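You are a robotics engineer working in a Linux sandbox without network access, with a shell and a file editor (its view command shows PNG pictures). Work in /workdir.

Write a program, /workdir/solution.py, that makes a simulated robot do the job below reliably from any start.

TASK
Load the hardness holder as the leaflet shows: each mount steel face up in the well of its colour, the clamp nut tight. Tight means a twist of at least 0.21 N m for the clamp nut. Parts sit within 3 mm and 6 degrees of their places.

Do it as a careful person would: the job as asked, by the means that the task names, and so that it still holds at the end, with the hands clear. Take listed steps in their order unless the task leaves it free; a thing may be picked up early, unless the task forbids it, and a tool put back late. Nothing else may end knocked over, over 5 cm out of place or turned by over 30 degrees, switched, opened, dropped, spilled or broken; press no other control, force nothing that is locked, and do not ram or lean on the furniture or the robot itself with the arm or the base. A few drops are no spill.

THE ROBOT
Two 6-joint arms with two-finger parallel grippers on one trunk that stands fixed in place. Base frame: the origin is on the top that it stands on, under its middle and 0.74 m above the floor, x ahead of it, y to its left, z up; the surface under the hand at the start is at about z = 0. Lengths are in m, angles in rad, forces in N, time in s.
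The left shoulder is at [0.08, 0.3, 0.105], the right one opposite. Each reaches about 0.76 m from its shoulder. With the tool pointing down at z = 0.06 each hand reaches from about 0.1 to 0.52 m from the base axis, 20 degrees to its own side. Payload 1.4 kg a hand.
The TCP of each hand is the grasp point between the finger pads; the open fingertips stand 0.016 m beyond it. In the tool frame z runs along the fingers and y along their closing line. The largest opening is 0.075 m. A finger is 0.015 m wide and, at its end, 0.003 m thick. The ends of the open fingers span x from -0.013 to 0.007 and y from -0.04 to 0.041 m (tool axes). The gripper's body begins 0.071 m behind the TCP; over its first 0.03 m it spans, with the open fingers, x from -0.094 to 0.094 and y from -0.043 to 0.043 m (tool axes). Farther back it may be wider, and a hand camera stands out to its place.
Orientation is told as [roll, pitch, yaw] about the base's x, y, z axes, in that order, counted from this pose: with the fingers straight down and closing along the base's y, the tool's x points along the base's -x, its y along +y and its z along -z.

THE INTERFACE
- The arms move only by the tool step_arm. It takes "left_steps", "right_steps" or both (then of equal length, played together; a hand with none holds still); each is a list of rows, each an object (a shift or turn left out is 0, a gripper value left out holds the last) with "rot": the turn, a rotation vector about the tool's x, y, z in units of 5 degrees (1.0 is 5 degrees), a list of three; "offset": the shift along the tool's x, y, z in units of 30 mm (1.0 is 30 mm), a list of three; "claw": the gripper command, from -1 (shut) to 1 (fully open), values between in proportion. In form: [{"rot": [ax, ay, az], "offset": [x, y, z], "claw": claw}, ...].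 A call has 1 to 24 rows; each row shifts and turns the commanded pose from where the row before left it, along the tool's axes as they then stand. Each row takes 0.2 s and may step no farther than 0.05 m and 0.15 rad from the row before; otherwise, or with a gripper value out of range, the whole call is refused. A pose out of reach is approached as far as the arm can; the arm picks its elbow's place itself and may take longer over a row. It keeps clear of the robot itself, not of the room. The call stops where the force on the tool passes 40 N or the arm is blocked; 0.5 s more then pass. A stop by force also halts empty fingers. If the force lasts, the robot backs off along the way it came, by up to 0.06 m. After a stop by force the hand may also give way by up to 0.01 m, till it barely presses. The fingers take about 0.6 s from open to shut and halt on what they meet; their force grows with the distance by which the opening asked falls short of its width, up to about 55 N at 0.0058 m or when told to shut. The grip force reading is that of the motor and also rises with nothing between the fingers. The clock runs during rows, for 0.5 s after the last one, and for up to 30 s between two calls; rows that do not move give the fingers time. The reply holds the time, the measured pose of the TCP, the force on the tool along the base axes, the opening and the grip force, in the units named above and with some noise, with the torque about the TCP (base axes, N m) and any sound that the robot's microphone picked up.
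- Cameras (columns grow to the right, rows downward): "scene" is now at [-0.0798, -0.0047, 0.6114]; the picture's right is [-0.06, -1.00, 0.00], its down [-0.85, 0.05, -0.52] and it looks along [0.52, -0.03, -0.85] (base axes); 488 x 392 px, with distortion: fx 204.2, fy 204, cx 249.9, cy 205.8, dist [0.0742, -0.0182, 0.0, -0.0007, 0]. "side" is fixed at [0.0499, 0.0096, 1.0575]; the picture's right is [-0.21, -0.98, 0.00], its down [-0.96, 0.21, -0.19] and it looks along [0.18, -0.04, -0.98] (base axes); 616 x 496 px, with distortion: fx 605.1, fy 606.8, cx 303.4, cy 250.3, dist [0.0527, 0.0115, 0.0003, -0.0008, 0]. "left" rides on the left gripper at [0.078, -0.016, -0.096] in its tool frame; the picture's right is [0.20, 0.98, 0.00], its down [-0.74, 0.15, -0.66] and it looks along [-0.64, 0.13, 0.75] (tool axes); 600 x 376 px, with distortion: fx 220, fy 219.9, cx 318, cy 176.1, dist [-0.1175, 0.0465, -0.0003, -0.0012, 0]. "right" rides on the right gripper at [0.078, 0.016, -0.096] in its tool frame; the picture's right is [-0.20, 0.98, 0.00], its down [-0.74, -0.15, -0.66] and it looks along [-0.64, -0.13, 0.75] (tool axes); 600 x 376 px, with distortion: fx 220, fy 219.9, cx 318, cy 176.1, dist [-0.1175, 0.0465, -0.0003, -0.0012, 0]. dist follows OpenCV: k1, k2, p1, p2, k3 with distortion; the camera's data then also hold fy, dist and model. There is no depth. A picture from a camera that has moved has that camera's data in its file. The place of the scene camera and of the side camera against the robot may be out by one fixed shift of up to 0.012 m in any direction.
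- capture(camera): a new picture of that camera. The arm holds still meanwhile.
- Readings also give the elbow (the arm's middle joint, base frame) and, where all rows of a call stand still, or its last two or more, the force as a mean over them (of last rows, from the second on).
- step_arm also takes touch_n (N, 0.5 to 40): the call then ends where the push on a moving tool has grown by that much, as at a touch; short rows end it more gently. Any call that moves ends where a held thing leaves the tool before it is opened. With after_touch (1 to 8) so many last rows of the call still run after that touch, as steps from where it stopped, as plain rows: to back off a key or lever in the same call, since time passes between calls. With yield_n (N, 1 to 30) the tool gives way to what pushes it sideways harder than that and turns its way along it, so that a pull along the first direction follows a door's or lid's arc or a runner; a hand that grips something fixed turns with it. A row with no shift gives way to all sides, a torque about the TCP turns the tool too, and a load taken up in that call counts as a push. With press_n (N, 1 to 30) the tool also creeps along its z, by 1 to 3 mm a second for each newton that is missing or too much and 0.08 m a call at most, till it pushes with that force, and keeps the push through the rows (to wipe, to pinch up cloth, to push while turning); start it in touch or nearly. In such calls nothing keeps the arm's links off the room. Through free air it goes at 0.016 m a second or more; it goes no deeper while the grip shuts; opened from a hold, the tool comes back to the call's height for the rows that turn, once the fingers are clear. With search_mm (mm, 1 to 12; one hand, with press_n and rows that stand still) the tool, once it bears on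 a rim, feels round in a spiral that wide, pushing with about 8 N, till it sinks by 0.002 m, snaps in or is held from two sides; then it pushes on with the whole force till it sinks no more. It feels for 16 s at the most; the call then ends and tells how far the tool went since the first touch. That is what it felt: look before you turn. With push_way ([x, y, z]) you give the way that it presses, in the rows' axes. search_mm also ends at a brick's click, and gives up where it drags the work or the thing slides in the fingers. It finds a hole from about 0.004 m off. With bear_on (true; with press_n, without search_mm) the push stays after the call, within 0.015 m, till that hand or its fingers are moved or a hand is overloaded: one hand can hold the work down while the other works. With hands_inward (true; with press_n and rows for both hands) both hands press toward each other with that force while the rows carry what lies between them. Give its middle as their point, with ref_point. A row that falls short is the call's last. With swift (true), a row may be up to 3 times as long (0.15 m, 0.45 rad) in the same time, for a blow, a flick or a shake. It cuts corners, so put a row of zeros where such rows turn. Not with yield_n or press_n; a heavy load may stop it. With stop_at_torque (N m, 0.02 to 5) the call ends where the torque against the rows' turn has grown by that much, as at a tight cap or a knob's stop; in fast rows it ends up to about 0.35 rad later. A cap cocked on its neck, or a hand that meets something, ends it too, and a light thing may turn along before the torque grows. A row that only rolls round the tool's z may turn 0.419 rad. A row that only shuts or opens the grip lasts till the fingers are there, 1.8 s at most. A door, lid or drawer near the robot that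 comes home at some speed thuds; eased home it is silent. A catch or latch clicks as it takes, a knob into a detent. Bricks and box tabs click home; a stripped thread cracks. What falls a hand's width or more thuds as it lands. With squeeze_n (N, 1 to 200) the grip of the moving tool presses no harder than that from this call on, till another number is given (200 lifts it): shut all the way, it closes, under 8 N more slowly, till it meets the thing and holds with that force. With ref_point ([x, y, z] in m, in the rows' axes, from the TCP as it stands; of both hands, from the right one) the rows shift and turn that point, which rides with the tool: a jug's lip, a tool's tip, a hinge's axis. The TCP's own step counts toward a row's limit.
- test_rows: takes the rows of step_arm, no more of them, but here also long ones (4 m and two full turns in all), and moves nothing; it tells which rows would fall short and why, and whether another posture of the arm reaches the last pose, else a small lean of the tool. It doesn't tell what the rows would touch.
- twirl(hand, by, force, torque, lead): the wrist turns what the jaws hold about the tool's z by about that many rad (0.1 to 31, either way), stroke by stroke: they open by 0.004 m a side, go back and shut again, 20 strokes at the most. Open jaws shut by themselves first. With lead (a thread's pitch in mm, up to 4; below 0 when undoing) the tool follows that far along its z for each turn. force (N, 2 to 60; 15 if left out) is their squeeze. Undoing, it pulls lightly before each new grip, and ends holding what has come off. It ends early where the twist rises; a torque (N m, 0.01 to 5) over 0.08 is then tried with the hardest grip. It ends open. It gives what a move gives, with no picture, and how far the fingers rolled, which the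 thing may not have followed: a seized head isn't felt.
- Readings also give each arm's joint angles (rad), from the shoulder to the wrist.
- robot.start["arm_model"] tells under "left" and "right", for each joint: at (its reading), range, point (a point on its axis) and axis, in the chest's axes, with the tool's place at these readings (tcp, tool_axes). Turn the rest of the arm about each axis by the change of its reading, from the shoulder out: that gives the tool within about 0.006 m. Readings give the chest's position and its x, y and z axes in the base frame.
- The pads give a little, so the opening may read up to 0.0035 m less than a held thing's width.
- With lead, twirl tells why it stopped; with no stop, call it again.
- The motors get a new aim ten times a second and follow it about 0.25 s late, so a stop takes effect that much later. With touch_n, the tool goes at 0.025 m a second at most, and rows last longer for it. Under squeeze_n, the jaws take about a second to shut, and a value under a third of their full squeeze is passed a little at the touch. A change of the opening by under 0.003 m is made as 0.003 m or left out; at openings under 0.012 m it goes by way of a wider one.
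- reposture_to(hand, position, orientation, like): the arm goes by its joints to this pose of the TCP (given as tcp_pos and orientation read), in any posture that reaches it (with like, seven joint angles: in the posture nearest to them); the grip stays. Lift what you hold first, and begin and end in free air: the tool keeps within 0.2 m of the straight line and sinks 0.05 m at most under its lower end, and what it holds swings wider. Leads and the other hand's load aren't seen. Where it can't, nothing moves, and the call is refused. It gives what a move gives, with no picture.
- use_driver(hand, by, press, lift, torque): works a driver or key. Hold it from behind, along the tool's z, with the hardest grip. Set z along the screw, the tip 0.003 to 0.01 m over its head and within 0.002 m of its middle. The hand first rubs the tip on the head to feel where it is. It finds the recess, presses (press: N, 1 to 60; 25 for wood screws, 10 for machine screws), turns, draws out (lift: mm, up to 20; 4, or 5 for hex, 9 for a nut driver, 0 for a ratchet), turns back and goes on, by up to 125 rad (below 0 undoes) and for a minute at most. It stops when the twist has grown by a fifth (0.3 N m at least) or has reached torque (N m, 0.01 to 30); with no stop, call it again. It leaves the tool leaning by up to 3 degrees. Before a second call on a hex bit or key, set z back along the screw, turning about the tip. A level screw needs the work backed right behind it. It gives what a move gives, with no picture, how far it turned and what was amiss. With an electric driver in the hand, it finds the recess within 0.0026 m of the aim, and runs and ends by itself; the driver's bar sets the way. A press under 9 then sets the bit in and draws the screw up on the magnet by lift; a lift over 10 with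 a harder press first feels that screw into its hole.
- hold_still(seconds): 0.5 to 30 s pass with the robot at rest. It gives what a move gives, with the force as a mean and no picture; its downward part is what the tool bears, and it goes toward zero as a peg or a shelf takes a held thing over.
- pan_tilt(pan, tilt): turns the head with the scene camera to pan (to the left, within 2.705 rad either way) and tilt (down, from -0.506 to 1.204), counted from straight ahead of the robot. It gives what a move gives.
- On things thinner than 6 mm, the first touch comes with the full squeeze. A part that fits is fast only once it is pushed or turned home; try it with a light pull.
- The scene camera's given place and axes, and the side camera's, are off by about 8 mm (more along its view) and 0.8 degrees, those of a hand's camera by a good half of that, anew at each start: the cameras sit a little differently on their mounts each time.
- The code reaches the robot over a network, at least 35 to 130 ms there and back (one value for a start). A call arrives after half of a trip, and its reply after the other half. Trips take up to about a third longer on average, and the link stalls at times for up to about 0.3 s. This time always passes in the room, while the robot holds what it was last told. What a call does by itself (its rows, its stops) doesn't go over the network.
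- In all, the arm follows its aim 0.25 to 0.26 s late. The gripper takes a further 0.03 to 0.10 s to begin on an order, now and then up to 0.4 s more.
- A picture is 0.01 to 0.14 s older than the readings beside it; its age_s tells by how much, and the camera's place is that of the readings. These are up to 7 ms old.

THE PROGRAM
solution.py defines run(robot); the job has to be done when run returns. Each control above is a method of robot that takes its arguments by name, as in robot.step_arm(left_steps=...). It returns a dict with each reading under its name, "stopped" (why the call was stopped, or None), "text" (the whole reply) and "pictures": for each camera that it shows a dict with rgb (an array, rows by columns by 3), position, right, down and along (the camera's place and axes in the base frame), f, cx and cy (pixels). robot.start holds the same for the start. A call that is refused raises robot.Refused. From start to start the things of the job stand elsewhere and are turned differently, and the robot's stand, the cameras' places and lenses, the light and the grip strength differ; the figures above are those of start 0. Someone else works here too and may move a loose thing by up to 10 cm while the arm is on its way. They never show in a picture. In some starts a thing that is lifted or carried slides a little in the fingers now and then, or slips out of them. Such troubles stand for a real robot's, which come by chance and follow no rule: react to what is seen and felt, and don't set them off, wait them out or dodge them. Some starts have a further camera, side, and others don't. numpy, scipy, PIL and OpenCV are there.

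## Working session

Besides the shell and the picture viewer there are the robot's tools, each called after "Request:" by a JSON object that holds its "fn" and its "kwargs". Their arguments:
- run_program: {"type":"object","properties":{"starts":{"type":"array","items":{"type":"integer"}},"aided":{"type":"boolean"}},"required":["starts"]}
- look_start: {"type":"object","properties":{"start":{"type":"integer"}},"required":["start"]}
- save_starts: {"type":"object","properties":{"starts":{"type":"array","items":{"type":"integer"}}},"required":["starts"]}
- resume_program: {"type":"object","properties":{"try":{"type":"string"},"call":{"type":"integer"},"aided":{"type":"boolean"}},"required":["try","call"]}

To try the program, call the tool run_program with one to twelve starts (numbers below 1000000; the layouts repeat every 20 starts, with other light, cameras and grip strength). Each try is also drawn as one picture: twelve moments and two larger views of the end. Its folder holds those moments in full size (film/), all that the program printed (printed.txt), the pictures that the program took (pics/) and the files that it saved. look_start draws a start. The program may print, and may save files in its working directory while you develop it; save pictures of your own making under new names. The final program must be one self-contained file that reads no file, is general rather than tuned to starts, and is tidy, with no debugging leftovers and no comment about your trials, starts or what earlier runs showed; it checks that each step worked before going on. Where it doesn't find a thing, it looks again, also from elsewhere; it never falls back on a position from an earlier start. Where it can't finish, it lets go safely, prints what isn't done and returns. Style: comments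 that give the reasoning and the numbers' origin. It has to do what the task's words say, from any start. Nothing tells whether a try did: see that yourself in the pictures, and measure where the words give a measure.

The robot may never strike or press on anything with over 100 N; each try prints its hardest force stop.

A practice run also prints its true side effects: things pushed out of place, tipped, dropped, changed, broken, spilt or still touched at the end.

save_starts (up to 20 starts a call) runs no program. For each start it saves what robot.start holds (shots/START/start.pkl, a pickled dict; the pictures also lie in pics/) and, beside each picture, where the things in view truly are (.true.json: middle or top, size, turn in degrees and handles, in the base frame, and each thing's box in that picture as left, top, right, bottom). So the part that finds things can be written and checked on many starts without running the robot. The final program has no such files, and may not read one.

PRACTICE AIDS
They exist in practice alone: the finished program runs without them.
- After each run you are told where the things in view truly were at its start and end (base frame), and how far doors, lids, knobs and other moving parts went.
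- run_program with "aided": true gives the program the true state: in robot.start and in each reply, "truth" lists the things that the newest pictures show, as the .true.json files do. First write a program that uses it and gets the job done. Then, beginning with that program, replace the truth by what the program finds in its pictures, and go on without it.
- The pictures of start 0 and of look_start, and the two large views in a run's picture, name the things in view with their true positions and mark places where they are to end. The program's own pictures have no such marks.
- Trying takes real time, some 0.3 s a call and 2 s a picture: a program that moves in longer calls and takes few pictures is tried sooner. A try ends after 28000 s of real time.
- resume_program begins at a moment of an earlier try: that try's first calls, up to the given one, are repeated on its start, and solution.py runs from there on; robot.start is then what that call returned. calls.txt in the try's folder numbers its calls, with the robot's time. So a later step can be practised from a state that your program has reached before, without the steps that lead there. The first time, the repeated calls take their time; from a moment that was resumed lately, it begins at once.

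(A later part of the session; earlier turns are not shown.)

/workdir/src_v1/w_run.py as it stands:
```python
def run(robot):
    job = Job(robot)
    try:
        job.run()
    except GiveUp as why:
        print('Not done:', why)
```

```bash
cd /workdir && cat src/h_job.py
```

```text
# ------------------------------------------------------------------------------------------------
# The job
# ------------------------------------------------------------------------------------------------

SQUEEZE = 45            # N; the parts are solid, and this keeps them from swivelling at a touch
PLAY = .0008            # how well a part is aimed: the seats have 0.5 mm of room, and chamfers
THREAD_START = STUD[3] - .004       # the stud's tip is plain, so the nut drops on this far
THREAD_PITCH = .0015
NUT_OPENING = .05       # passes the nut's corners, 35.5 mm across, with 7 mm to spare
# The task asks for 0.21 N m. The reading holds up to 0.09 of friction and scatters by 0.04.
TIGHT = .42


class GiveUp(Exception):
    """A step cannot be carried on; the message says why."""


class Job:
    def __init__(self, robot):
        self.robot, self.world, self.arms, self.arm = robot, World(), [], None
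        self.tight = False

    def run(self):
        world = self.world
        self.set_up()
        self.search(world.parts, whole=True)
        # The leaflet has all the bolts' heads towards the robot.
        mounts = {part: Seat(part, WELLS[part.colour], FLOOR, PLATE[4], [0.])
                  for part in world.mounts}
        pins = {pin: Seat(pin, hole, FLOOR, PLATE[4]) for pin, hole in zip(world.pins, PIN_HOLES)}
        # The cover will hide mounts and pins, so they are all looked over before it goes on.
        for seats in (mounts, mounts | pins):
            self.load(seats)
            for _ in range(3):
                if self.review(seats, strict=seats is mounts):
                    break
                self.load(seats)
        floor = COVER_SEAT
        for part, yaws in ((world.cover, [0, np.pi]), (world.washer, YAWS)):
            self.load({part: Seat(part, (0, 0), floor, STUD[3], yaws)})
            floor += part.height
        self.screw_down(world.nut, floor + world.nut.height / 2)

    def leave(self):
        """Set down whatever is still held, and draw the hand clear."""
        for _ in range(4):
            try:
                self.free_hand()
                return self.park()
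            except Interrupted:
                self.recover()

    # -- the arms take turns --

    def set_up(self):
        picture = self.robot.start['pictures']['scene']
        for pan, head_tilt in ((0, 1.), (-.3, .9), (.3, .9), (0, 1.2), (None, None)):
            found = locate_holder(picture)
            if found:
                break
            if pan is None:
                raise GiveUp('the holder was not found')
            self.robot.pan_tilt(pan=pan, tilt=head_tilt)
            picture = self.robot.capture(camera='scene')['pictures']['scene']
        for hand in ('right', 'left'):
            arm = Arm(self.robot, hand, self.world, *found)
            arm.calibrate_camera(self.robot.start['pictures'][hand])
            p, R = arm.pose()
            arm.glide(p + [-.02, 0, .05], R)
            self.arms.append(arm)

    def park(self):
        """Swing the working arm out and up, where it is out of the other's way and view."""
        if self.arm:
            self.arm.travel(np.array([.5 * self.arm.side, .1, -.1, -.25, 0, 0]))
        self.arm = None

    def use(self, arm):
        if self.arm is not arm:
            self.park()
            arm.resync()
        self.arm, tried = arm, []
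        while not arm.anchored:
            cost, posture, ray = viewpoint(arm, np.array([0, .02 * arm.side, PLATE[4]]), .26,
                                           tried=tried)
            if len(tried) > 4 or np.isinf(cost):
                raise GiveUp(f'the {arm.hand} hand camera does not find the holder')
            tried.append(ray)
            arm.travel(posture)
            arm.look()

    def recover(self):
        """After a stop: draw back upwards, and make sure of the commanded pose again."""
        arm = self.arm
        if arm and not arm.in_step:
            with contextlib.suppress(Interrupted):
                p, R = arm.pose()
                arm.glide(p + .03 * UP, R, free=False)
            arm.resync()

    # -- looking --

    def look_at(self, target, distance, wanted=-UP, tried=None):
        """A picture of the target from the hand that is best placed, or None if there is none."""
        tried = [] if tried is None else tried
        choices = [viewpoint(arm, target, distance, wanted, tried) + (arm,) for arm in self.arms]
        cost, posture, ray, arm = min(choices, key=lambda c: c[0] + .8 * (c[3] is not self.arm))
        if np.isinf(cost):
            return None
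        tried.append(ray)
        try:
            self.use(arm)
            arm.travel(posture, gap=WIDEST)
        except Interrupted:
            self.recover()
            return None
        return arm.look()

    def search(self, wanted, whole=False):
        """Look over the bench till these parts are found, outwards from where one was last seen.

        The `whole` search covers the board and its surroundings first in any case, from the left.
        """
        world, sightings = self.world, []
        spots = np.mgrid[-.16:.161:.04, -.42:.421:.04, 0:1].reshape(3, -1).T
        spots[:, 2] = ground(spots) + .01
        usual = np.abs(spots[:, 1] - .02) < .37
        order = (np.abs(spots[:, 1]) + (spots[:, 1] < -.03) + 2 * ~usual if whole
                 else np.linalg.norm(spots - wanted[0].last_seen, axis=1))
        tried = []
        for least in (.5, .35):
            unseen = np.ones(len(spots), bool)
            while unseen.any():
                if not (whole and (unseen & usual).any()):
                    assign(world, sightings, least if whole else .6)
                    if all(part.p is not None for part in wanted):
                        return
                first = np.flatnonzero(unseen)[order[unseen].argmin()]
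                near = unseen & (np.linalg.norm(spots - spots[first], axis=1) < .13)
                unseen[first] = False
                view = self.look_at(spots[near].mean(0), .26, tried=list(tried))
                if view:
                    sightings += observe(view, world, world.loose())
                    ray = spots - view.p
                    unseen &= ~(view.shows(circle([0, 0, 0], .018, 4)[:, None, :3] + spots).all(0)
                                & (np.linalg.norm(ray, axis=1) < .36) & (unit(ray)[:, 2] < -.68)
                                & ~behind_plate(view.p, spots) & ~behind_clutter(view.p, spots))
                    note('search', [p.name for p in world.missing()])  #D
            assign(world, sightings, least)
            if all(part.p is not None for part in wanted):
                return
            # The second round looks on a slant, which brings other glare and other shadows.
            tried, whole = [-UP], False

    def seek(self, part):
        """Look for a lost part: where it was last, on the holder and the cover, then everywhere."""
        world = self.world
        for spot in (part.last_seen, np.zeros(3), world.cover.p):
            if spot is not None and self.seek_at(part, np.r_[spot[:2], ground(spot)]):
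                return
        self.search([part])
        if part.p is None:
            raise GiveUp(f'the {part.name} was not found')

    def seek_at(self, part, spot):
        """Look for a part from three sides of a spot. True if it was found."""
        world, tried, views = self.world, [], []
        for _ in range(3):
            view = self.look_at(spot, .195 + part.solids[0][1], tried=tried)
            if view:
                views += [view] * bool(view.trusted)
                # It is known to be about, so a poorer likeness will do.
                assign(world, [fit for fit in observe(view, world, world.loose())
                               if fit.like == (part.kind, part.colour)
                               and np.linalg.norm(fit.p - spot) < .12], .45)
                note('seek', part)  #D
            if part.p is not None:
                return True
        # False matches score up to 0.4 for the cover, and bare wells and windows up to 0.19.
        if part is world.cover:
            fits, least = [fallen_cover(view, world) for view in views], .55
        else:
            fits, least = cross_sight(views, world, part) if len(views) > 1 else [], .2
        fit = max(fits, key=lambda fit: fit.score, default=None)
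        note('cross', fit and (fit.p * 1e3, fit.score).__repr__())  #D
        if fit and fit.score > least:
            for view in views:
                adopt(view, part, fit.p, fit.R)
            part.cross_sighted, part.quality, part.steel = True, 1., part.steel or 'inferred'
        return part.p is not None

    def inspect(self, part):
        """Look closely at a part, from several sides if need be, till its steel face is known."""
        tried, votes = [], 0
        for attempt in range(5):
            axis = part.R[:, 2] * (-1) ** attempt
            wanted = -unit(UP + axis) if abs(axis[2]) < .5 else -axis * np.sign(axis[2])
            view = self.look_at(part.p, .17 + 1.6 * part.solids[0][1], wanted, tried)
            if view:
                part.quality, before, confirmed = 0., part.p, part.confirmed
                observe(view, self.world, self.near(part.p))
                note('inspect', part)  #D
                if part.p is None:
                    return None if confirmed else self.world.dismiss(part, before)
                if part.quality and (part.kind != 'mount' or part.steel == 'seen'):
                    return
                R = facing(view, part.p, part.R)
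                marks = part.quality and face_marks(view, part, part.p, R)
                if marks and marks[0] < .2:
                    votes -= np.sign(R[:, 2] @ part.R[:, 2])
                # Two looks at a plain end, and none at the other, put the steel on that other.
                if abs(votes) > 1:
                    break
        if not part.confirmed:
            self.world.dismiss(part, part.p)
        elif votes:
            part.R, part.steel = part.R if votes > 0 else part.R @ DOWN, 'inferred'

    def near(self, p):
        return [part for part in self.world.loose() if part is not self.arm.held
                and part.p is not None and np.linalg.norm(part.p - p) < part.solids[0][1] + .09]

    def check(self, part, place, views):
        """See in these pictures or two more if a part sits at its place; if not, it is lost."""
        def further_views():
            tried = []
            for arm in self.arms:
                slant = unit((place - arm.foot) * [1, 1, 0])
                yield self.look_at(place, .17 + part.solids[0][1], unit(slant - 1.5 * UP), tried)

        for view in filter(None, itertools.chain(views, further_views())):
            R = np.eye(3) if part.p is None else turn(2, spin(part.R))
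            fit = refit(view, self.world, part, (place, R), np.diag([.0007, .0007, .0005]),
                        [0, 0, .02 * (part.kind == 'cover')])
            note('  check %.2f %d' % (fit.support, fit.used), (fit.p - place) * 1e3)  #D
            # A pin that lies across its hole fits up to 9 points of a seated one's outline.
            if (fit.support > .55 and fit.support * fit.used > 12
                    and np.linalg.norm(fit.p - place) < .002):
                adopt(view, part, fit.p, fit.R)
                part.seated = True
                note('SEATED', part)  #D
                return
        part.forget()

    def review(self, seats, strict):
        """Whether these parts are all right. If `strict`, each mount has to show its steel."""
        tried = []
        views = [self.look_at(PLATE[4] * UP, .19, tried=tried) for _ in range(3)]
        views = [view for view in views if view]
        for part, seat in seats.items():
            self.check(part, seat.p, views)
            if part.seated and part.kind == 'mount':
                marks = [face_marks(view, part, part.p, part.R) for view in views]
                turns = [spin(mark[2]) for mark in marks if mark and mark[0] > .4]
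                note('review', part, np.degrees(turns))  #D
                if turns:
                    others = wrap(np.r_[turns, spin(part.R)] - turns[0])
                    part.R = turn(2, turns[0] + np.median(others))
                elif strict:
                    part.steel = None
                # The task allows 6 degrees, and the reading is good to about 1.
                askew = np.degrees(abs(spin(part.R))) > (4 if strict else 5)
                part.seated = bool(part.steel) and not askew
        return all(part.seated for part in seats)

    # -- one part after another --

    def load(self, seats):
        """Seat these parts, each time the one that is easiest to get hold of."""
        def awkwardness(part):
            costs = [-1] if part.p is None else [cost for arm in self.arms
                                                 for cost in grips(arm, part)[0][:1]]
            return failures[part], min(costs, default=np.inf)

        failures = dict.fromkeys(seats, 0)
        while not all(part.seated for part in seats):
            part = min((part for part in seats if not part.seated), key=awkwardness)
            try:
                self.bring(part, seats[part])
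            except GiveUp as why:
                note('GAVE UP', why)  #D
                failures[part] += 1
                if failures[part] > 2:
                    raise why
                self.start_afresh(part)

    def start_afresh(self, part):
        """Before another go at a part: forget old refusals, and clear a neighbour away."""
        with contextlib.suppress(Interrupted, GiveUp):
            self.free_hand()
            self.world.mirages.clear()
            for arm in self.arms:
                arm.barred.clear()
            if part.p is not None:
                part.quality *= part.cross_sighted
                room = {other: np.linalg.norm(other.p - part.p) - other.solids[0][1] - part.radius
                        for other in self.near(part.p) if other is not part}
                # An open finger and its clearance take up 3 cm.
                if room and min(room.values()) < .03:
                    self.bring(min(room, key=room.get), None)
        self.recover()

    def bring(self, part, seat):
        """Move a part to its seat by whatever steps that takes; with no seat, out of the way."""
        for _ in range(24):
            try:
                if self.arm and self.arm.held is part:
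                    self.put(part, seat)
                    if part.seated or not seat:
                        return
                elif self.arm and self.arm.held:
                    self.free_hand()
                elif part.p is None:
                    if seat and seat.rim == STUD[3] and np.linalg.norm(part.last_seen[:2]) < .02:
                        self.check(part, seat.p, [])        # it may have dropped onto the stud
                    if part.seated:
< truncated lines 318-340 >
...f.reach(part, seat, move)
            self.take(part)
        except Interrupted:
            part.failed.append(move)
            if part.cross_sighted and (not part.quality or len(part.failed) > 2):
                part.forget()
            raise

    def reach(self, part, seat, move):
        """Bring the open fingers down round a part, measuring it again at every step."""
        world, arm = self.world, self.arm

        def target(back):
            p, R = grip_pose(world, part, part.p, part.R, move.yaw, move.pitch)
            return p + back * unit(UP - R[2, 1] * R[:, 1]), R

        def measure(parts):
            view = arm.look()
            if part.cross_sighted:
                return
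            fit, part.quality = track(view, world, part), 0.
            observe(view, world, [other for other in parts if other is not part or not fit])
            if fit:
                adopt(view, part, fit.p, fit.R)
                part.quality, part.doubts = 1., 0
            note('  pick', part, arm, part.p is not None and target(0))  #D
            if part.p is None or not part.quality:
                part.doubts += 1
                raise Interrupted('the part is not where it was')

        # The aim will lie about 12 mm under the tool, and it is the aim that the robot judges.
        arm.travel(arm.solve(*target(.035))[0], gap=opening(part),
                   beyond=[arm.solve(*target(-.012))[0]])
        before = part.p
        measure(self.near(part.p))
        now = plan(world, self.arms, part, seat, {arm: grips(arm, part, [move.yaw], [move.pitch])})
        if now.cost > move.cost + 2.5 or np.linalg.norm(part.p - before) > .02:
            raise Interrupted('things are not as they were seen before')
        for back, allowed in ((.017, [.004, .003, .004]), (0, [.002, .003, .0015])):
            for _ in range(3):
                arm.glide(*target(back), stride=.015)
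                measure([part])
                p, R = arm.pose()
                miss = (np.abs((p - target(back)[0]) @ R) / allowed).max()
                if miss < 1:
                    break
            if miss > 2.5:
                arm.in_step = False
                raise Interrupted('something holds the hand back')

    def take(self, part):
        """Shut the fingers on a part, lift it, and see how it sits in them."""
        arm = self.arm
        arm.set_fingers(0, squeeze_n=SQUEEZE)
        arm.send([{}] * 2)
        p, R = arm.pose()
        note('  shut %.1f' % (arm.gap * 1e3))  #D
        # The pads give, so the reading is up to 3.5 mm short of the width.
        if not -.0055 < arm.gap - 2 * part.radius < .002:
            nothing_there = arm.gap < .004 and (len(part.failed) > 1 or part.cross_sighted)
            self.let_go(opening(part))
            part.quality = 0.
            if nothing_there:
                self.world.dismiss(part, part.p)
            raise Interrupted('the fingers did not close on the part')
        arm.held, arm.taken_at, part.cross_sighted, part.ill_held = part, None, False, False
        arm.grip = R.T @ (part.p - p) * [1, 0, 1], R.T @ part.R
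        self.feel()
        arm.glide(p + .03 * UP, R, stride=.015)
        self.feel()
        # Pinched by its very edge, it would swivel at the first touch.
        reach = abs((arm.grip[0] - PINCH) @ arm.grip[1][:, 2])
        part.ill_held |= reach > part.height / 2 + .001 + .002 * (part.kind == 'washer')
        part.failed, part.confirmed = [], True

    def feel(self):
        """Take a picture, and measure both the arm and the part that it holds."""
        arm = self.arm
        measure_grip(arm.look(), arm)
        note('  feel', arm.held, arm)  #D

    # -- putting down --

    def let_go(self, gap):
        """Open the fingers, and draw them up clear of the part."""
        arm = self.arm
        arm.held = None
        arm.set_fingers(gap)
        p, R = arm.pose()
        arm.glide(p + .04 * unit(UP - R[2, 1] * R[:, 1]), R, stride=.015, free=False)

    def free_hand(self):
        """Set down what is held: on a free spot, or failing that on whatever is under it."""
        part = self.arm and self.arm.held
        for _ in range(3):
            if part and self.arm.held:
                with contextlib.suppress(Interrupted, GiveUp):
                    self.put(part, None)
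                self.recover()
        if part and self.arm.held:
            self.sink(part, part.p[2] - part.height / 2 - self.world.drop(part), .003)
            self.let_go(opening(part))
            part.forget()

    def put(self, part, seat):
        """Put the held part in its seat if this grip allows, else down on the board."""
        arm = self.arm
        ways = (np.zeros(1), np.zeros(1), np.zeros(1), arm.grip[0][None], arm.grip[1][None])
        move = plan(self.world, self.arms, part, seat, {arm: ways})
        note('put', part, move)  #D
        if np.isinf(move.cost):
            raise GiveUp(f'there is nowhere to put the {part.name}')
        if move.final:
            self.insert(part, seat, move)
        else:
            self.set_down(part, move)

    def holding_at(self, p, R):
        """The tool's pose that puts the held part in this one."""
        place, axes = self.arm.grip
        return p - R @ axes.T @ place, R @ axes.T

    def set_down(self, part, move):
        arm, world = self.arm, self.world
        arm.travel(arm.solve(*self.holding_at(move.p + .025 * UP, move.R))[0],
                   beyond=[arm.solve(*self.holding_at(move.p - .012 * UP, move.R))[0]])
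        view = arm.look()
        measure_grip(view, arm)
        observe(view, world, self.near(move.p))
        if any(np.linalg.norm((centre - move.p)[:2]) < radius + part.solids[0][1] + .008
               for centre, _, radius, _ in world.cylinders([part])):
            raise Interrupted('the spot is no longer free')
        arm.glide(*self.holding_at(move.p + .006 * UP, move.R), stride=.015)
        self.feel()
        # Aiming 3 mm too low makes sure of the touch and presses with some 3 N.
        p, R = arm.pose()
        beyond = .003 + .003 * part.ill_held
        arm.glide(p - (part.p[2] - part.rise(part.R) - BOARD[4] + beyond) * UP, R, stride=.006,
                  free=False)
        if tilt(part.R) < 1:
            part.R = turn(2, spin(part.R))
        else:
            part.R = rotation(np.cross(part.R[:, 2], unit(part.R[:, 2] * [1, 1, 0]))) @ part.R
        part.p = np.r_[part.p[:2], BOARD[4] + part.rise(part.R)]
        part.quality, part.ill_held = 0., False
        self.let_go(opening(part))
        observe(arm.look(), world, [part])
        note('  set down', part)  #D

    def line_up(self, part, seat, R, first):
        """Bring the held part to 1.5 mm over its seat's rim. Gives how far it is off the middle.

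        A joint that reverses stops some mm off, but one that keeps its way stops where it did the
        step before. So all six come in from one side in even steps, which teach their lags.
        """
        arm = self.arm

        def posture(steps):
            p, tool = self.holding_at(seat.p + (seat.rim - seat.floor + .0015) * UP, R)
            q = arm.solve(p, tool)[0]
            step = q - arm.solve(p + .005 * UP, tool)[0]
            step = np.where(np.abs(step) > .004, step, np.copysign(.004, np.round(step, 3) + 1e-6))
            return np.clip(q - steps * step + BACKLASH * np.sign(step), JOINT_LOW, JOINT_HIGH)

        if first:
            arm.travel(posture(5.5), posture(3), beyond=[arm.solve(
                *self.holding_at(seat.p - .012 * UP, R))[0]])
            self.feel()
        else:
            arm.follow([posture(3.5)], stride=.015)
        for steps in (2, 1, 0)[:3 * (not part.ill_held)]:
            arm.follow([posture(steps)], stride=.015)
            if steps < 2:
                self.feel()
        return np.linalg.norm((part.p - part.height / 2 * part.R[:, 2] - seat.p)[:2])

    def sink(self, part, level, beyond):
        """Lower the held part straight down till its underside should be at this level.

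        The aim goes `beyond` it, and the arm gives 1 N for each mm. Tells how far it falls short.
        """
        arm = self.arm
        p, R = arm.pose()
        arm.glide(p - (part.p[2] - part.height / 2 - level + beyond) * UP, R, stride=.008,
                  free=False)
        self.feel()
        return part.p[2] - part.height / 2 - level

    def enter(self, part, seat, move):
        """Line the held part up, and feel that it goes over the rim. False if it will not."""
        depth, stuck = min(seat.rim - seat.floor, .006), 0
        for attempt in range(8):
            miss = self.line_up(part, seat, move.R, attempt == 0)
            note('  lined up %.1f' % (miss * 1e3), 'yaw %.1f' % np.degrees(wrap(spin(part.R) - spin(move.R))))  #D
            if part.ill_held:
                break
            if miss < PLAY * (1 + .4 * attempt):
                if self.sink(part, seat.rim - depth, .007 - depth) < depth / 2:
                    return True
                note('  STUCK')  #D
                stuck += 1
                if stuck > 2:
                    break
            elif attempt == 3:
                self.arm.in_step = False
                self.recover()
        return False

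    def insert(self, part, seat, move):
        """Enter the held part, lower it home, let go and look."""
        entered = self.enter(part, seat, move)
        if entered and part.kind == 'cover':
            self.find_pins(part, seat, move)
        if not entered or self.sink(part, seat.floor, .003) > .004:
            part.ill_held = True        # so it is set down and taken afresh
            raise Interrupted('the part does not go in')
        self.let_go(release(part) + .001)
        self.check(part, seat.p, [self.arm.look()])

    def find_pins(self, cover, seat, move):
        """Turn the cover, which is on the stud by now, till its holes go over the guide pins."""
        arm = self.arm
        self.sink(cover, FLOOR + self.world.pins[0].height + .002, 0)
        for twist in (0, .02, -.02, .04, -.04):
            p, R = arm.pose()
            error = wrap(spin(move.R) - spin(cover.R))
            note('  cover yaw %.2f' % np.degrees(error))  #D
            # 0.008 rad is the holes' 0.5 mm of room, out at the pins.
            if twist or abs(error) > .008:
                arm.glide(p, turn(2, error + twist) @ R, free=False)
            if self.sink(cover, seat.floor + .008, .001) < .003:
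                return
            note('  STUCK on pins')  #D
        raise Interrupted('the cover does not go over the pins')

    # -- the nut --

    def screw_down(self, nut, home):
        """Put the nut on and run it down, by strokes of the wrist, till it is tight at `home`."""
        seat = Seat(nut, (0, 0), THREAD_START, STUD[3])
        before, heights = np.inf, []
        # It is given up when 8 strokes have not brought it down by a third of a turn.
        while len(heights) < 9 or min(heights[-8:]) < min(heights[:-8]) - THREAD_PITCH / 3:
            self.load({nut: seat})
            heights.append(nut.p[2])
            try:
                yaws = self.reach_nut(nut)
                # The nut's height reads 0.2 mm too high.
                left = (nut.p[2] - home - .0002) / THREAD_PITCH * 2 * np.pi
                note('STATE', nut, self.arm, 'left %.1f' % left, self.arm.pose()[0] * 1e3)  #D
                sinking, before = nut.p[2] < before - .0002, nut.p[2]
                if left > 1.5 and sinking:
                    # Under so light a grip the fingers slip over the corners at 0.2 N m.
                    self.arm.set_fingers(0, squeeze_n=12)
                    self.arm.send([{}] * 3)
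                    self.arm.follow(self.on_nut(nut, yaws[:int(left / STROKE_STEP)])[1:],
                                    free=False, rest=0)
                elif self.tighten(len(yaws) * STROKE_STEP):
                    self.let_go(NUT_OPENING)
                    self.check(nut, home * UP, [self.arm.look()])
                    self.tight = nut.seated
                    if not self.tight:
                        raise GiveUp('the clamp nut has gone stiff before it was home')
                    return
                self.arm.set_fingers(NUT_OPENING)
            except Interrupted:
                note('INTERRUPTED', __import__('sys').exc_info()[1])  #D
                with contextlib.suppress(Interrupted):
                    self.arm.set_fingers(NUT_OPENING)
                self.recover()
        raise GiveUp('the clamp nut does not go down')

    def on_nut(self, nut, yaws, lift=0.):
        """The postures of a stroke: the pads are on the nut's flats, and follow its thread."""
        rise = lift + .003 + PINCH[2] - THREAD_PITCH * (yaws[0] - yaws) / (2 * np.pi)
        return self.arm.solve(nut.p + rise[:, None] * UP, turn(2, yaws) @ DOWN)[0]

    def reach_nut(self, nut):
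        """Bring the open fingers round the nut, turned back for a stroke. Gives its yaws."""
        strokes = {arm: stroke_yaws(arm, nut.p + PINCH) for arm in self.arms}
        self.use(max(strokes, key=lambda arm: len(strokes[arm]) + 6 * (arm is self.arm)))
        arm, yaws = self.arm, strokes[self.arm]
        if len(yaws) < 4:
            raise GiveUp('neither hand can turn the clamp nut')
        if np.linalg.norm(arm.pose()[0] - nut.p - PINCH) < .012:
            q = self.on_nut(nut, yaws, -.001)       # the last stroke has lowered it by so much
            arm.follow(q[np.abs(q[:, 5] - arm.q[5]).argmin()::-1])
        else:
            arm.travel(self.on_nut(nut, yaws, .03)[0], gap=NUT_OPENING,
                       beyond=self.on_nut(nut, yaws, -.012)[:1])
            for lift in (.015, 0):
                arm.look()
                arm.follow(self.on_nut(nut, yaws, lift)[:1], stride=.015)
        fit = refit(arm.look(), self.world, nut, (nut.p * UP, np.eye(3)),
                    np.diag([.001, .001, .002]), [])
        note('  nut %.2f' % fit.support, fit.p * 1e3)  #D
        if fit.support < .5:
            self.let_go(NUT_OPENING)
            self.check(nut, nut.p * UP, [arm.look()])
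            raise Interrupted('the nut is not where it was')
        nut.p = fit.p
        return yaws

    def tighten(self, stroke):
        """Turn the nut by small steps in a hard grip. False if the stroke ends too soon."""
        arm = self.arm
        arm.set_fingers(0, squeeze_n=50)
        arm.send([{}] * 3)
        if arm.gap < 2 * .0165 - .0055:
            raise Interrupted('the fingers did not close on the nut')
        turned, twists = 0, [0, 0]
        # Once it is home the twist grows by 1 N m for each rad.
        while min(twists[-2:]) < TIGHT:
            step = .06 if twists[-1] < .22 else .03
            turned += step
            if turned > min(stroke, 2.):
                return False
            arm.roll(step)
            twists.append(arm.torque[2])
        note('  twists', np.array(twists) * 100)  #D
        return True
```

```bash
cd /workdir && cat src/w_run.py
```

```text
def run(robot):
    job = Job(robot)
    try:
        job.run()
    except (GiveUp, Interrupted, robot.Refused) as why:
        print(f'Stopped: {why}.')
    with contextlib.suppress(robot.Refused):
        job.leave()
    undone = [f'the {part.name} is not in its place' for part in job.world.loose()]
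    undone += ['the clamp nut is not tight'] * (not job.tight)
    print('Not done: ' + '; '.join(undone) + '.' if undone else 'The holder is loaded and tight.')
```

```bash
cd /workdir && sed -n 310,345p src/h_job.py && grep -n "plan\|INTERR\|GAVE\|STUCK\|twists\|SEATED\|STATE\|check\|cross" runs/022_start127/out.txt | awk -F: '$1>0' | sed -n '45,150p' | cut -c1-210
```

```text
                    if part.seated or not seat:
                        return
                elif self.arm and self.arm.held:
                    self.free_hand()
                elif part.p is None:
                    if seat and seat.rim == STUD[3] and np.linalg.norm(part.last_seen[:2]) < .02:
                        self.check(part, seat.p, [])        # it may have dropped onto the stud
                    if part.seated:
                        return
                    self.seek(part)
                elif part.doubts or not part.quality or (part.kind == 'mount' and not part.steel):
                    self.inspect(part)
                    part.quality, part.doubts = part.quality or 1., 0
                    part.steel = part.steel or (part.p is not None and 'inferred')
                else:
                    self.pick(part, seat)
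            except Interrupted:
                note('INTERRUPTED', __import__('sys').exc_info()[1])  #D
                self.recover()
        raise GiveUp(f'the {part.name} would not go to its place')

    # -- taking hold --

    def pick(self, part, seat):
        move = plan(self.world, self.arms, part, seat, {arm: grips(arm, part) for arm in self.arms})
        note('plan', part, move)  #D
        if np.isinf(move.cost):
            raise GiveUp(f'there is no way to take the {part.name}')
        try:
            self.use(move.arm)
            self.reach(part, seat, move)
            self.take(part)
        except Interrupted:
            part.failed.append(move)
            if part.cross_sighted and (not part.quality or len(part.failed) > 2):
                part.forget()
321:613 SEATED green (47.2 26.9 32.0 T0 y-0) q1.0 seen true(47 27 32 T0 y0)
323:613   check 0.89 30 [ 0.4 -0.1  0. ]
324:613 SEATED blue (0.4 53.9 32.0 T0 y0) q1.0 seen true(1 54 32 T0 y0)
326:613   check 0.96 20 [-0.2 -0.4 -0. ]
327:613 SEATED yellow (-46.9 26.6 32.0 T0 y-1) q1.0 seen true(-47 27 32 T0 y-1)
329:613   check 0.59 28 [ 0.  -0.3 -0. ]
330:613 SEATED white (-46.8 -27.3 32.0 T0 y0) q1.0 seen true(-47 -27 32 T0 y1)
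332:613   check 0.78 19 [ 0.2 -0.5  0.1]
333:613 SEATED black (0.2 -54.5 32.1 T0 y-1) q1.0 seen true(1 -54 32 T0 y1)
335:613   check 0.79 30 [ 0.4 -0.3  0. ]
336:613 SEATED red (47.2 -27.3 32.0 T0 y-1) q1.0 seen true(47 -27 32 T0 y-1)
338:613 plan first (24.4 196.9 27.0 T0 y0) q5.3  true(24 196 27 T0 y-153) right cost 0.7 yaw 165 pitch 8 FINAL [66.  0. 39.] T0
353:640   check 0.79 28 [ 0.2 -0.2 -0.1]
354:640 SEATED first (66.2 -0.2 38.9 T0 y-30) q1.0  true(66 0 39 T0 y176)
355:640 plan second (-51.7 163.0 26.9 T0 y0) q5.9  true(-50 163 27 T0 y-27) right cost 0.0 yaw 165 pitch 0 FINAL [-66.   0.  39.] T0
369:665   check 0.76 34 [-0.4 -0.2 -0.1]
370:665 SEATED second (-66.4 -0.2 38.9 T0 y-135) q1.0  true(-66 0 39 T0 y-162)
371:671   check 0.96 26 [ 0.4 -0.2 -0. ]
372:671 SEATED green (47.1 26.8 32.0 T0 y0) q1.0 seen true(47 27 32 T0 y0)
374:671   check 0.80 28 [ 0.2 -0.3 -0.1]
375:671 SEATED blue (0.2 53.7 31.9 T0 y0) q1.0 seen true(1 54 32 T0 y0)
377:671   check 0.91 19 [-0.1 -0.1 -0. ]
378:671 SEATED yellow (-46.9 26.9 32.0 T0 y-0) q1.0 seen true(-47 27 32 T0 y-1)
380:671   check 0.60 30 [-0.1 -0.3  0. ]
381:671 SEATED white (-46.8 -27.3 32.0 T0 y0) q1.0 seen true(-47 -27 32 T0 y1)
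383:671   check 0.55 30 [-0.1 -0.3  0. ]
384:671   check 0.76 32 [ 0.2 -0.2  0. ]
385:671 SEATED black (0.2 -54.2 32.0 T0 y-0) q1.0 seen true(1 -54 32 T0 y1)
387:671   check 0.77 30 [ 0.1 -0.5  0. ]
388:671 SEATED red (46.8 -27.5 32.0 T0 y-1) q1.0 seen true(47 -27 32 T0 y-1)
390:671   check 0.91 12 [-0.2 -0.2 -0. ]
391:671   check 0.82 40 [-0.4 -0.1 -0.2]
392:671 SEATED first (65.6 -0.1 38.8 T0 y-30) q1.0  true(66 0 39 T0 y176)
393:671   check 0.63 27 [ 0.3  0.4 -0.1]
394:671 SEATED second (-65.7 0.4 38.9 T0 y-135) q1.0  true(-66 0 39 T0 y-162)
395:671 plan window (83.2 -263.2 19.9 T1 y14) q5.2 inferred true(84 -263 20 T0 y-166) right cost 0.0 yaw 329 pitch 0 FINAL [ 0.  0. 52.] T0
412:700   check 0.87 121 [ 0.1 -0.5  0.2]
413:700 SEATED window (0.1 -0.5 52.2 T0 y0) q1.0 inferred true(0 0 52 T0 y-180)
414:700 plan washer (-50.6 265.1 20.0 T0 y0) q4.3  true(-50 265 20 T0 y0) right cost 0.8 yaw 315 pitch 8 FINAL [ 0.  0. 64.] T0
429:728   check 0.64 42 [ 0.1 -0.1 -0. ]
430:728 SEATED washer (0.1 -0.1 64.0 T0 y-165) q1.0  true(0 -1 64 T0 y-165)
431:728 plan clamp (-119.5 79.8 8.0 T0 y0) q3.2  true(-119 79 8 T0 y18) right cost 0.2 yaw 150 pitch -8 FINAL [ 0.  0. 83.] T0
440:741 INTERRUPTED a part has slipped out of the fingers
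441:745   check 0.20 46 [ 0. -0.  0.]
442:747   check 0.24 46 [-0.2  0.1 -0. ]
446:753 cross (array([-44.2,  24.4,  55.1]), np.float64(0.676797375474713))
447:753 plan clamp (-44.2 24.4 55.1 T0 y0) q1.0 inferred true(-44 24 53 T14 y-65) right cost 0.2 yaw 15 pitch -8 FINAL [ 0.  0. 83.] T0
458:780 plan clamp (43.2 -231.0 18.0 T0 y-100) q2.6 inferred true(44 -229 18 T180 y169) right cost 0.2 yaw 347 pitch -8 FINAL [ 0.  0. 83.] T0
461:784 INTERRUPTED the part is not where it was
463:786 plan clamp (44.1 -228.6 18.0 T0 y-100) q4.7 inferred true(44 -229 18 T180 y169) right cost 0.2 yaw 452 pitch -8 FINAL [ 0.  0. 83.] T0
480:818   check 0.27 46 [-0.3 -0.6 -0.2]
481:820   check 0.19 46 [-0.1 -0.3 -0.1]
482:822   check 0.21 46 [-0.3 -0.1 -0. ]
483:824   check 0.22 46 [-0.2 -0.3 -0.1]
484:826   check 0.20 46 [-0.1 -0.  -0. ]
488:832 cross (array([ -0.1, -55.5,  55.2]), np.float64(0.02039833917273359))
492:838 cross (array([-57.3,  60.9,  38. ]), np.float64(0.03821125377500334))
496:844 cross (array([-59. ,  66.2,  38. ]), np.float64(0.08879093924072326))
533:934 cross (array([-88.9,  17. ,  27.5]), np.float64(0.10838122176180333))
537:940 cross (array([ -3.6, -58.6,  55.2]), np.float64(0.02835741231042877))
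541:946 cross (array([45.4, 27.5, 55.2]), np.float64(0.025871453801648417))
579:1036 cross None
583:1045 cross (array([51.9, 25.9, 55.2]), np.float64(0.05139977252620755))
587:1051 cross (array([-51.7,  52.7,  55.2]), np.float64(0.03272227139653896))
619:1132 cross (array([ 55.7, -63.2,  44.6]), np.float64(0.03178258907515782))
623:1138 cross (array([-1.5, 10.5, 74. ]), np.float64(0.13452141563031847))
627:1144 cross (array([ -7.9, -53.2,  58.1]), np.float64(0.02799122276958276))
661:1220 cross (array([-76.5,  56.5,  47.5]), np.float64(0.09496023085455775))
665:1229 cross (array([ -6.9, -53.4,  57.8]), np.float64(0.0310286382257017))
669:1235 cross (array([66.3, 70.6, 38. ]), np.float64(0.06934515434454566))
705:1323 cross (array([48. , 75. , 47.5]), np.float64(0.0638603699630617))
709:1329 cross (array([45.9, 27.9, 55.2]), np.float64(0.025461919748247974))
713:1335 cross (array([ -3.8, -58.8,  55.2]), np.float64(0.030999052174153902))
749:1419 GAVE UP the clamp nut would not go to its place
753:1426 cross None
757:1432 cross (array([73. , 58.5, 47.5]), np.float64(0.08840745575127053))
761:1438 cross (array([63.3, 73.4, 38. ]), np.float64(0.10200255942399335))
798:1523 cross (array([-57.8,  92.7,  27.5]), np.float64(0.09845871758930612))
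802:1529 cross (array([-56.6,  61.1,  38. ]), np.float64(0.05811703533564895))
806:1535 cross (array([ -4.4, -56.4,  55.1]), np.float64(0.011667208848404935))
843:1630 cross None
847:1637 cross (array([  2.3, -55.2,  55.2]), np.float64(0.021354294890798174))
851:1643 cross (array([ -4.3, -59. ,  55.2]), np.float64(0.02955872797686416))
891:1730 cross (array([-74. ,  62.3,  38. ]), np.float64(0.09097171561119152))
895:1736 cross (array([63.4, 57.8, 47.5]), np.float64(0.08064212877728211))
899:1742 cross (array([62.8, 73.7, 38. ]), np.float64(0.10504450660701843))
932:1824 GAVE UP the clamp nut was not found
936:1830 cross (array([-74.2, -59.7,  40.9]), np.float64(0.07777031318421918))
940:1836 cross (array([-55.4,  61.1,  47.3]), np.float64(0.03457732705396605))
944:1842 cross (array([-60.7,  61.8,  38. ]), np.float64(0.07283832380504521))
967:1902 cross (array([ 9. , 84. , 47.5]), np.float64(0.10632530196027644))
971:1908 cross (array([56. , 23.1, 55.2]), np.float64(0.02474100703110483))
975:1914 cross (array([51.7, 22.1, 58.1]), np.float64(0.02399981429297743))
1012:2010 cross (array([61.3, 76.1, 42.5]), np.float64(0.029030978509850005))
1016:2016 cross (array([-12.1, -55.6,  64.6]), np.float64(0.03495144139051268))
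1020:2022 cross (array([45.9, 23.6, 58. ]), np.float64(0.01591126084693658))
1056:2108 cross (array([-27.4, -81.6,  47.5]), np.float64(0.09741972415213822))
1060:2115 cross (array([  0.5, -53.6,  55.2]), np.float64(0.02007208327137277))
1064:2121 cross (array([ -5.1, -58. ,  55.2]), np.float64(0.026775553655735775))
1106:2222 cross (array([ -7.1, -55.1,  55.2]), np.float64(0.027713999233042724))
1110:2231 cross (array([ -7.3, -53.6,  58.1]), np.float64(0.031002113508166583))
1114:2237 cross (array([-57.5,  61.4,  38. ]), np.float64(0.04044412911122555))
1153:2327 cross (array([-88.3,  14.3,  27.5]), np.float64(0.14314643764284427))
1157:2333 cross (array([-56.6,  57.1,  47.5]), np.float64(0.047836713638967666))
1161:2339 cross (array([-57. ,  62.6,  38. ]), np.float64(0.058396850656307536))
```

```bash
cd /workdir && cat src/c_world.py
```

```text
# ------------------------------------------------------------------------------------------------
# The holder, its board and the parts
# ------------------------------------------------------------------------------------------------

# Boxes as (low x, low y, high x, high y, top).
BOARD = (-.0898, -.33, .1595, .33, .010)
PLATE = (-.08, -.085, .08, .085, .030)
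# Upright cylinders as (x, y, radius, top): the stud, two empty pin stands and the washer's stand.
STUD = (0., 0., .005, .079)
STANDS = [(.085, .14, .0108, .0205), (.085, .20, .0108, .0205), (-.05, .265, .0108, .018)]
WELL_CIRCLE, RING_INNER, RING_OUTER = .054, .0162, .0216
PIN_CIRCLE, PIN_HOLE = .066, .0065
FLOOR = .022        # of the wells and of the pins' holes
COVER_SEAT = FLOOR + .020       # the cover lies on the mounts
# The wells' colours (RGB), counter-clockwise from 30 degrees.
COLOURS = {'green': (60, 160, 90), 'blue': (70, 120, 200), 'yellow': (240, 200, 60),
           'white': (240, 240, 240), 'black': (40, 40, 40), 'red': (210, 70, 70)}
WELLS = {name: turn(2, np.radians(30 + 60 * k)) @ [WELL_CIRCLE, 0, PLATE[4]]
         for k, name in enumerate(COLOURS)}
PIN_HOLES = [np.array([x, 0, PLATE[4]]) for x in (PIN_CIRCLE, -PIN_CIRCLE)]
PLATE_GREY = 80
COVER_RADIUS, COVER_PLATE, WINDOW, BORE = .078, .005, .0127, .0056
# Each kind of part as cylinders on one axis, the widest first: middle, radius and height.
SOLIDS = {'mount': [(0, .015, .020)], 'pin': [(0, .006, .034)], 'washer': [(0, .0146, .004)],
          'cover': [(-.0075, COVER_RADIUS, COVER_PLATE), (0, .018, .020)],
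          'nut': [(.0025, .0175, .011), (0, .011, .016)]}
BRIGHT_RINGS = [name for name in COLOURS if name != 'black']


def fixture_edges(eye):
    """The edges of holder and board that stand out cleanly when seen from this place."""
    edges = []
    for name in BRIGHT_RINGS:
        step = np.subtract(COLOURS[name], PLATE_GREY)
        edges += [circle(WELLS[name], RING_OUTER, 40, -step),
                  circle(WELLS[name], RING_INNER, 28, step)]
    # Only edges that fall away from the camera: at the others a side face and its shadow blur
    # together. The board is grey and the table is brown, hence a step from blue to red.
    for (x0, y0, x1, y1, top), step, spacing in ((PLATE, ANY, .006), (BOARD, (1, 0, -1), .007)):
        corners = np.array([[x1, y1, top], [x0, y1, top], [x0, y0, top], [x1, y0, top]])
        for a, b in zip(corners, np.roll(corners, -1, 0)):
            if unit(np.cross(b - a, UP)) @ (eye - a) < -.005:
                edges.append(line(a, b, int(np.linalg.norm(b - a) / spacing), step))
    for x, y, radius, top in STANDS[:2]:
        away = np.arctan2(y - eye[1], x - eye[0])
        edges.append(arc([x, y, top], radius, away + np.linspace(-1.3, 1.3, 10), (-1, -1, -1)))
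    return np.vstack(edges)


def inside(box, xy, margin=0.):
    return ((xy[..., :2] > np.subtract(box[:2], margin))
            & (xy[..., :2] < np.add(box[2:4], margin))).all(-1)


def ground(xy):
    """Height of the plate, the board or the table at these places."""
    return np.where(inside(PLATE, xy), PLATE[4], np.where(inside(BOARD, xy), BOARD[4], 0.))


def behind_cylinder(eye, points, centre, axis, radius, height):
    """Which points a cylinder hides from the eye."""
    start, rays = eye - centre, points - eye
    rise = rays @ axis
    caps = (np.array([[-.5], [.5]]) * height - start @ axis) / np.where(rise == 0, 1e-9, rise)
    enter, leave = np.maximum(caps.min(0), 0), np.minimum(caps.max(0), .995)
    start, rays = start - (start @ axis) * axis, rays - rise[:, None] * axis
    nearest = np.clip(-(rays @ start) / ((rays ** 2).sum(1) + 1e-12), enter, leave)
    return (enter < leave) & (np.linalg.norm(start + nearest[:, None] * rays, axis=1) < radius)


def behind_plate(eye, points):
    low, high = np.array([*PLATE[:2], 0]), np.array([*PLATE[2:4], PLATE[4] - .001])
    faces = (np.array([low, high])[:, None] - eye) / (points - eye + 1e-12)
    return faces.min(0).max(1) < np.minimum(faces.max(0).min(1), .99)


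class Part:
    """A loose part. Its pose (p, R) has p in its middle and z along its axis; None if unknown."""

    def __init__(self, name, kind, colour):
        self.name, self.kind, self.colour, self.solids = name, kind, colour, SOLIDS[kind]
        # The radius by which it is gripped, and its whole height.
        self.radius = self.solids[kind == 'cover'][1]
        self.height = self.solids[-1][2]
        self.p, self.last_seen = None, np.zeros(3)
        self.forget()

    def forget(self):
        if self.p is not None:
            self.last_seen = self.p
        self.p = self.R = None
        self.seated = self.ill_held = False
        self.confirmed = False  # by a second sighting, or by the fingers
        self.cross_sighted = False      # where a single view would only spoil what is known
        self.steel = None       # 'seen' or 'inferred' once z is known to be a mount's steel face
        self.quality, self.doubts = 0., 0   # of the sighting behind the pose; misses since then
        self.failed = []        # the moves that did not get hold of it where it is now

    def rise(self, R):
        """Height of its middle over its lowest point."""
        cosine = R[..., 2, 2]
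        return np.max([radius * np.sqrt(np.maximum(1 - cosine ** 2, 0)) - middle * cosine
                       + height / 2 * np.abs(cosine) for middle, radius, height in self.solids], 0)


class World:
    """What is known of the parts, and the two questions asked of it: hidden? and how clear?"""

    def __init__(self):
        self.mounts = [Part(name + ' mount', 'mount', name) for name in COLOURS]
        self.pins = [Part(name + ' guide pin', 'pin', 'brass') for name in ('first', 'second')]
        self.cover = Part('window cover', 'cover', 'white')
        self.washer = Part('washer', 'washer', 'brass')
        self.nut = Part('clamp nut', 'nut', 'black')
        self.parts = self.mounts + self.pins + [self.cover, self.washer, self.nut]
        self.posts = [STUD] + STANDS
        self.mirages = []       # sightings that came to nothing when looked at from near by

    def missing(self):
        return [part for part in self.parts if part.p is None]

    def loose(self):
        return [part for part in self.parts if not part.seated]

    def dismiss(self, part, p):
        """What was taken for the part at p was something else."""
        self.mirages.append(((part.kind, part.colour), p))
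        part.forget()

    def cylinders(self, but=()):
        """Middle, axis, radius and height of everything round."""
        for x, y, radius, top in self.posts:
            yield np.array([x, y, top / 2]), UP, radius, top
        for part in self.parts:
            if part.p is not None and part not in but:
                for z, radius, height in part.solids:
                    yield part.p + z * part.R[:, 2], part.R[:, 2], radius, height

    def hidden(self, eye, points, but=()):
        hidden = behind_plate(eye, points)
        for centre, axis, radius, height in self.cylinders(but):
            # A point on the cylinder's own rim is not behind it.
            own = np.linalg.norm(np.cross(points - centre, axis), axis=1) - radius
            own = (np.abs(own) < 3e-4) & (np.abs((points - centre) @ axis) < height / 2 + 3e-4)
            hidden |= behind_cylinder(eye, points, centre, axis, radius + .0015, height) & ~own
        return hidden

    def surface(self, xy, but=()):
        """Height of the ground, or of the upright thing that stands on it, at these places."""
        top = ground(xy)
        for centre, axis, radius, height in self.cylinders(but):
            over = (np.linalg.norm((xy - centre)[..., :2], axis=-1) < radius) & (abs(axis[2]) > .98)
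            top = np.maximum(top, over * (centre[2] + height / 2))
        return top

    def drop(self, part):
        """How far a part can be lowered before it meets something."""
        tops = [centre[2] + max(radius * np.hypot(*axis[:2]), height / 2)
                for centre, axis, radius, height in self.cylinders([part])
                if np.linalg.norm((centre - part.p)[:2]) < radius + part.solids[0][1]]
        return part.p[2] - part.rise(part.R) - max([ground(part.p), *tops])

    def clearance(self, points, but=()):
        """Distance of points from the nearest thing, below zero inside it.

        Height counts double: it is held more surely than place, and a touch from above is mild.
        """
        def gap(aside, above):
            return np.where((aside > 0) & (above > 0), np.hypot(aside, 2 * above),
                            np.maximum(aside, 2 * above))

        x, y, z = np.moveaxis(points, -1, 0)
        # The leaflet stands 2 cm or more behind the board and leans back by 27 degrees.
        clear = np.minimum(2 * z, BOARD[2] + .02 + .5 * z - x)
        for x0, y0, x1, y1, top in (BOARD, PLATE):
            aside = np.maximum(np.maximum(x0 - x, x - x1), np.maximum(y0 - y, y - y1))
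            clear = np.minimum(clear, gap(aside, z - top))
        for centre, axis, radius, height in self.cylinders(but):
            offset = points - centre
            along = offset @ axis
            aside = np.sqrt(np.maximum((offset ** 2).sum(-1) - along ** 2, 0)) - radius
            if abs(axis[2]) > .98:
                clear = np.minimum(clear, gap(aside, offset[..., 2] - height / 2))
            else:
                clear = np.minimum(clear, np.maximum(aside, np.abs(along) - height / 2))
        return clear


def over_clutter(points):
    """Height of points over the steep heaps of cloth that may lie 5 cm off the board's ends."""
    beyond = np.abs(points[..., 1]) - BOARD[3] - .045
    return points[..., 2] - np.minimum(6 * beyond, np.where(points[..., 1] > 0, .15, .06))


def behind_clutter(eye, points):
    """Which points such a heap may hide from an eye that looks in over it."""
    dips = [over_clutter(points + share * (eye - points)) < 0 for share in np.arange(.1, 1, .1)]
    return np.any(dips, 0) & (np.abs(eye[..., 1]) > np.abs(points[..., 1]))


def find_rings(view, low, high, yaws, slack):
    """Look for the five bright rings in their pattern, over the given stretch of the table.

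    Each ring may lie up to `slack` grid steps off its place in the pattern. Gives the rings'
    middles, the pattern's turn and a merit from 0 to 1.
    """
    pitch = .002
    points, image = view.plan_view(low, high, PLATE[4], pitch)
    radius = np.hypot(*np.mgrid[-13:14, -13:14]) * pitch
    off = np.abs(radius - (RING_INNER + RING_OUTER) / 2)
    band, beside = off < .0025, (off > .004) & (off < .008)
    ringness = cv2.filter2D(image, -1, (band / band.sum() - beside / beside.sum()))
    ringness *= view.shows(points)[..., None]
    maps = []
    for name in BRIGHT_RINGS:
        # Only the part of the response that has the ring's own colour counts.
        own = ringness @ unit(np.subtract(COLOURS[name], PLATE_GREY))
        own = np.maximum(own - np.sqrt(np.maximum((ringness ** 2).sum(-1) - own ** 2, 0)), 0)
        maps.append((own / (own + 20)).astype(np.float32))
    window = np.ones((2 * slack + 1,) * 2)
    loose = [cv2.dilate(m, window) for m in maps]
    best = (-1,)
    for yaw in yaws:
        shifts = [np.round((turn(2, yaw) @ WELLS[name])[:2] / pitch).astype(int)
                  for name in BRIGHT_RINGS]
        total = np.mean([np.roll(m, -shift, (0, 1)) for m, shift in zip(loose, shifts)], 0)
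        if total.max() > best[0]:
            best = total.max(), yaw, np.add(np.unravel_index(total.argmax(), total.shape), shifts)
    merit, yaw, cells = best
    middles = []
    for m, cell in zip(maps, cells):
        near = (cell + np.argwhere(window) - slack) % m.shape
        middles.append(points[tuple(near[m[tuple(near.T)].argmax()])])
    return np.array(middles), yaw, merit


def locate_holder(picture):
    """The holder's place and turn in the robot's frame from a scene picture, or None."""
    view = View(picture)
    middles, yaw, merit = find_rings(view, (.05, -.5), (.65, .5), np.radians(range(0, 360, 3)), 1)
    if merit < .25:
        return None
    pattern = np.array([WELLS[name] for name in BRIGHT_RINGS])
    origin = (middles - pattern @ turn(2, yaw).T).mean(0)
    edges = fixture_edges(turn(2, -yaw) @ (view.p - origin))

    def pose(z):
        return origin + [.005 * z[0], .005 * z[1], 0], turn(2, yaw + .05 * z[2])

    return pose(Fit(view, lambda z: moved(edges, *pose(z)), 3, (4, 3, 2, 2)).z)
```

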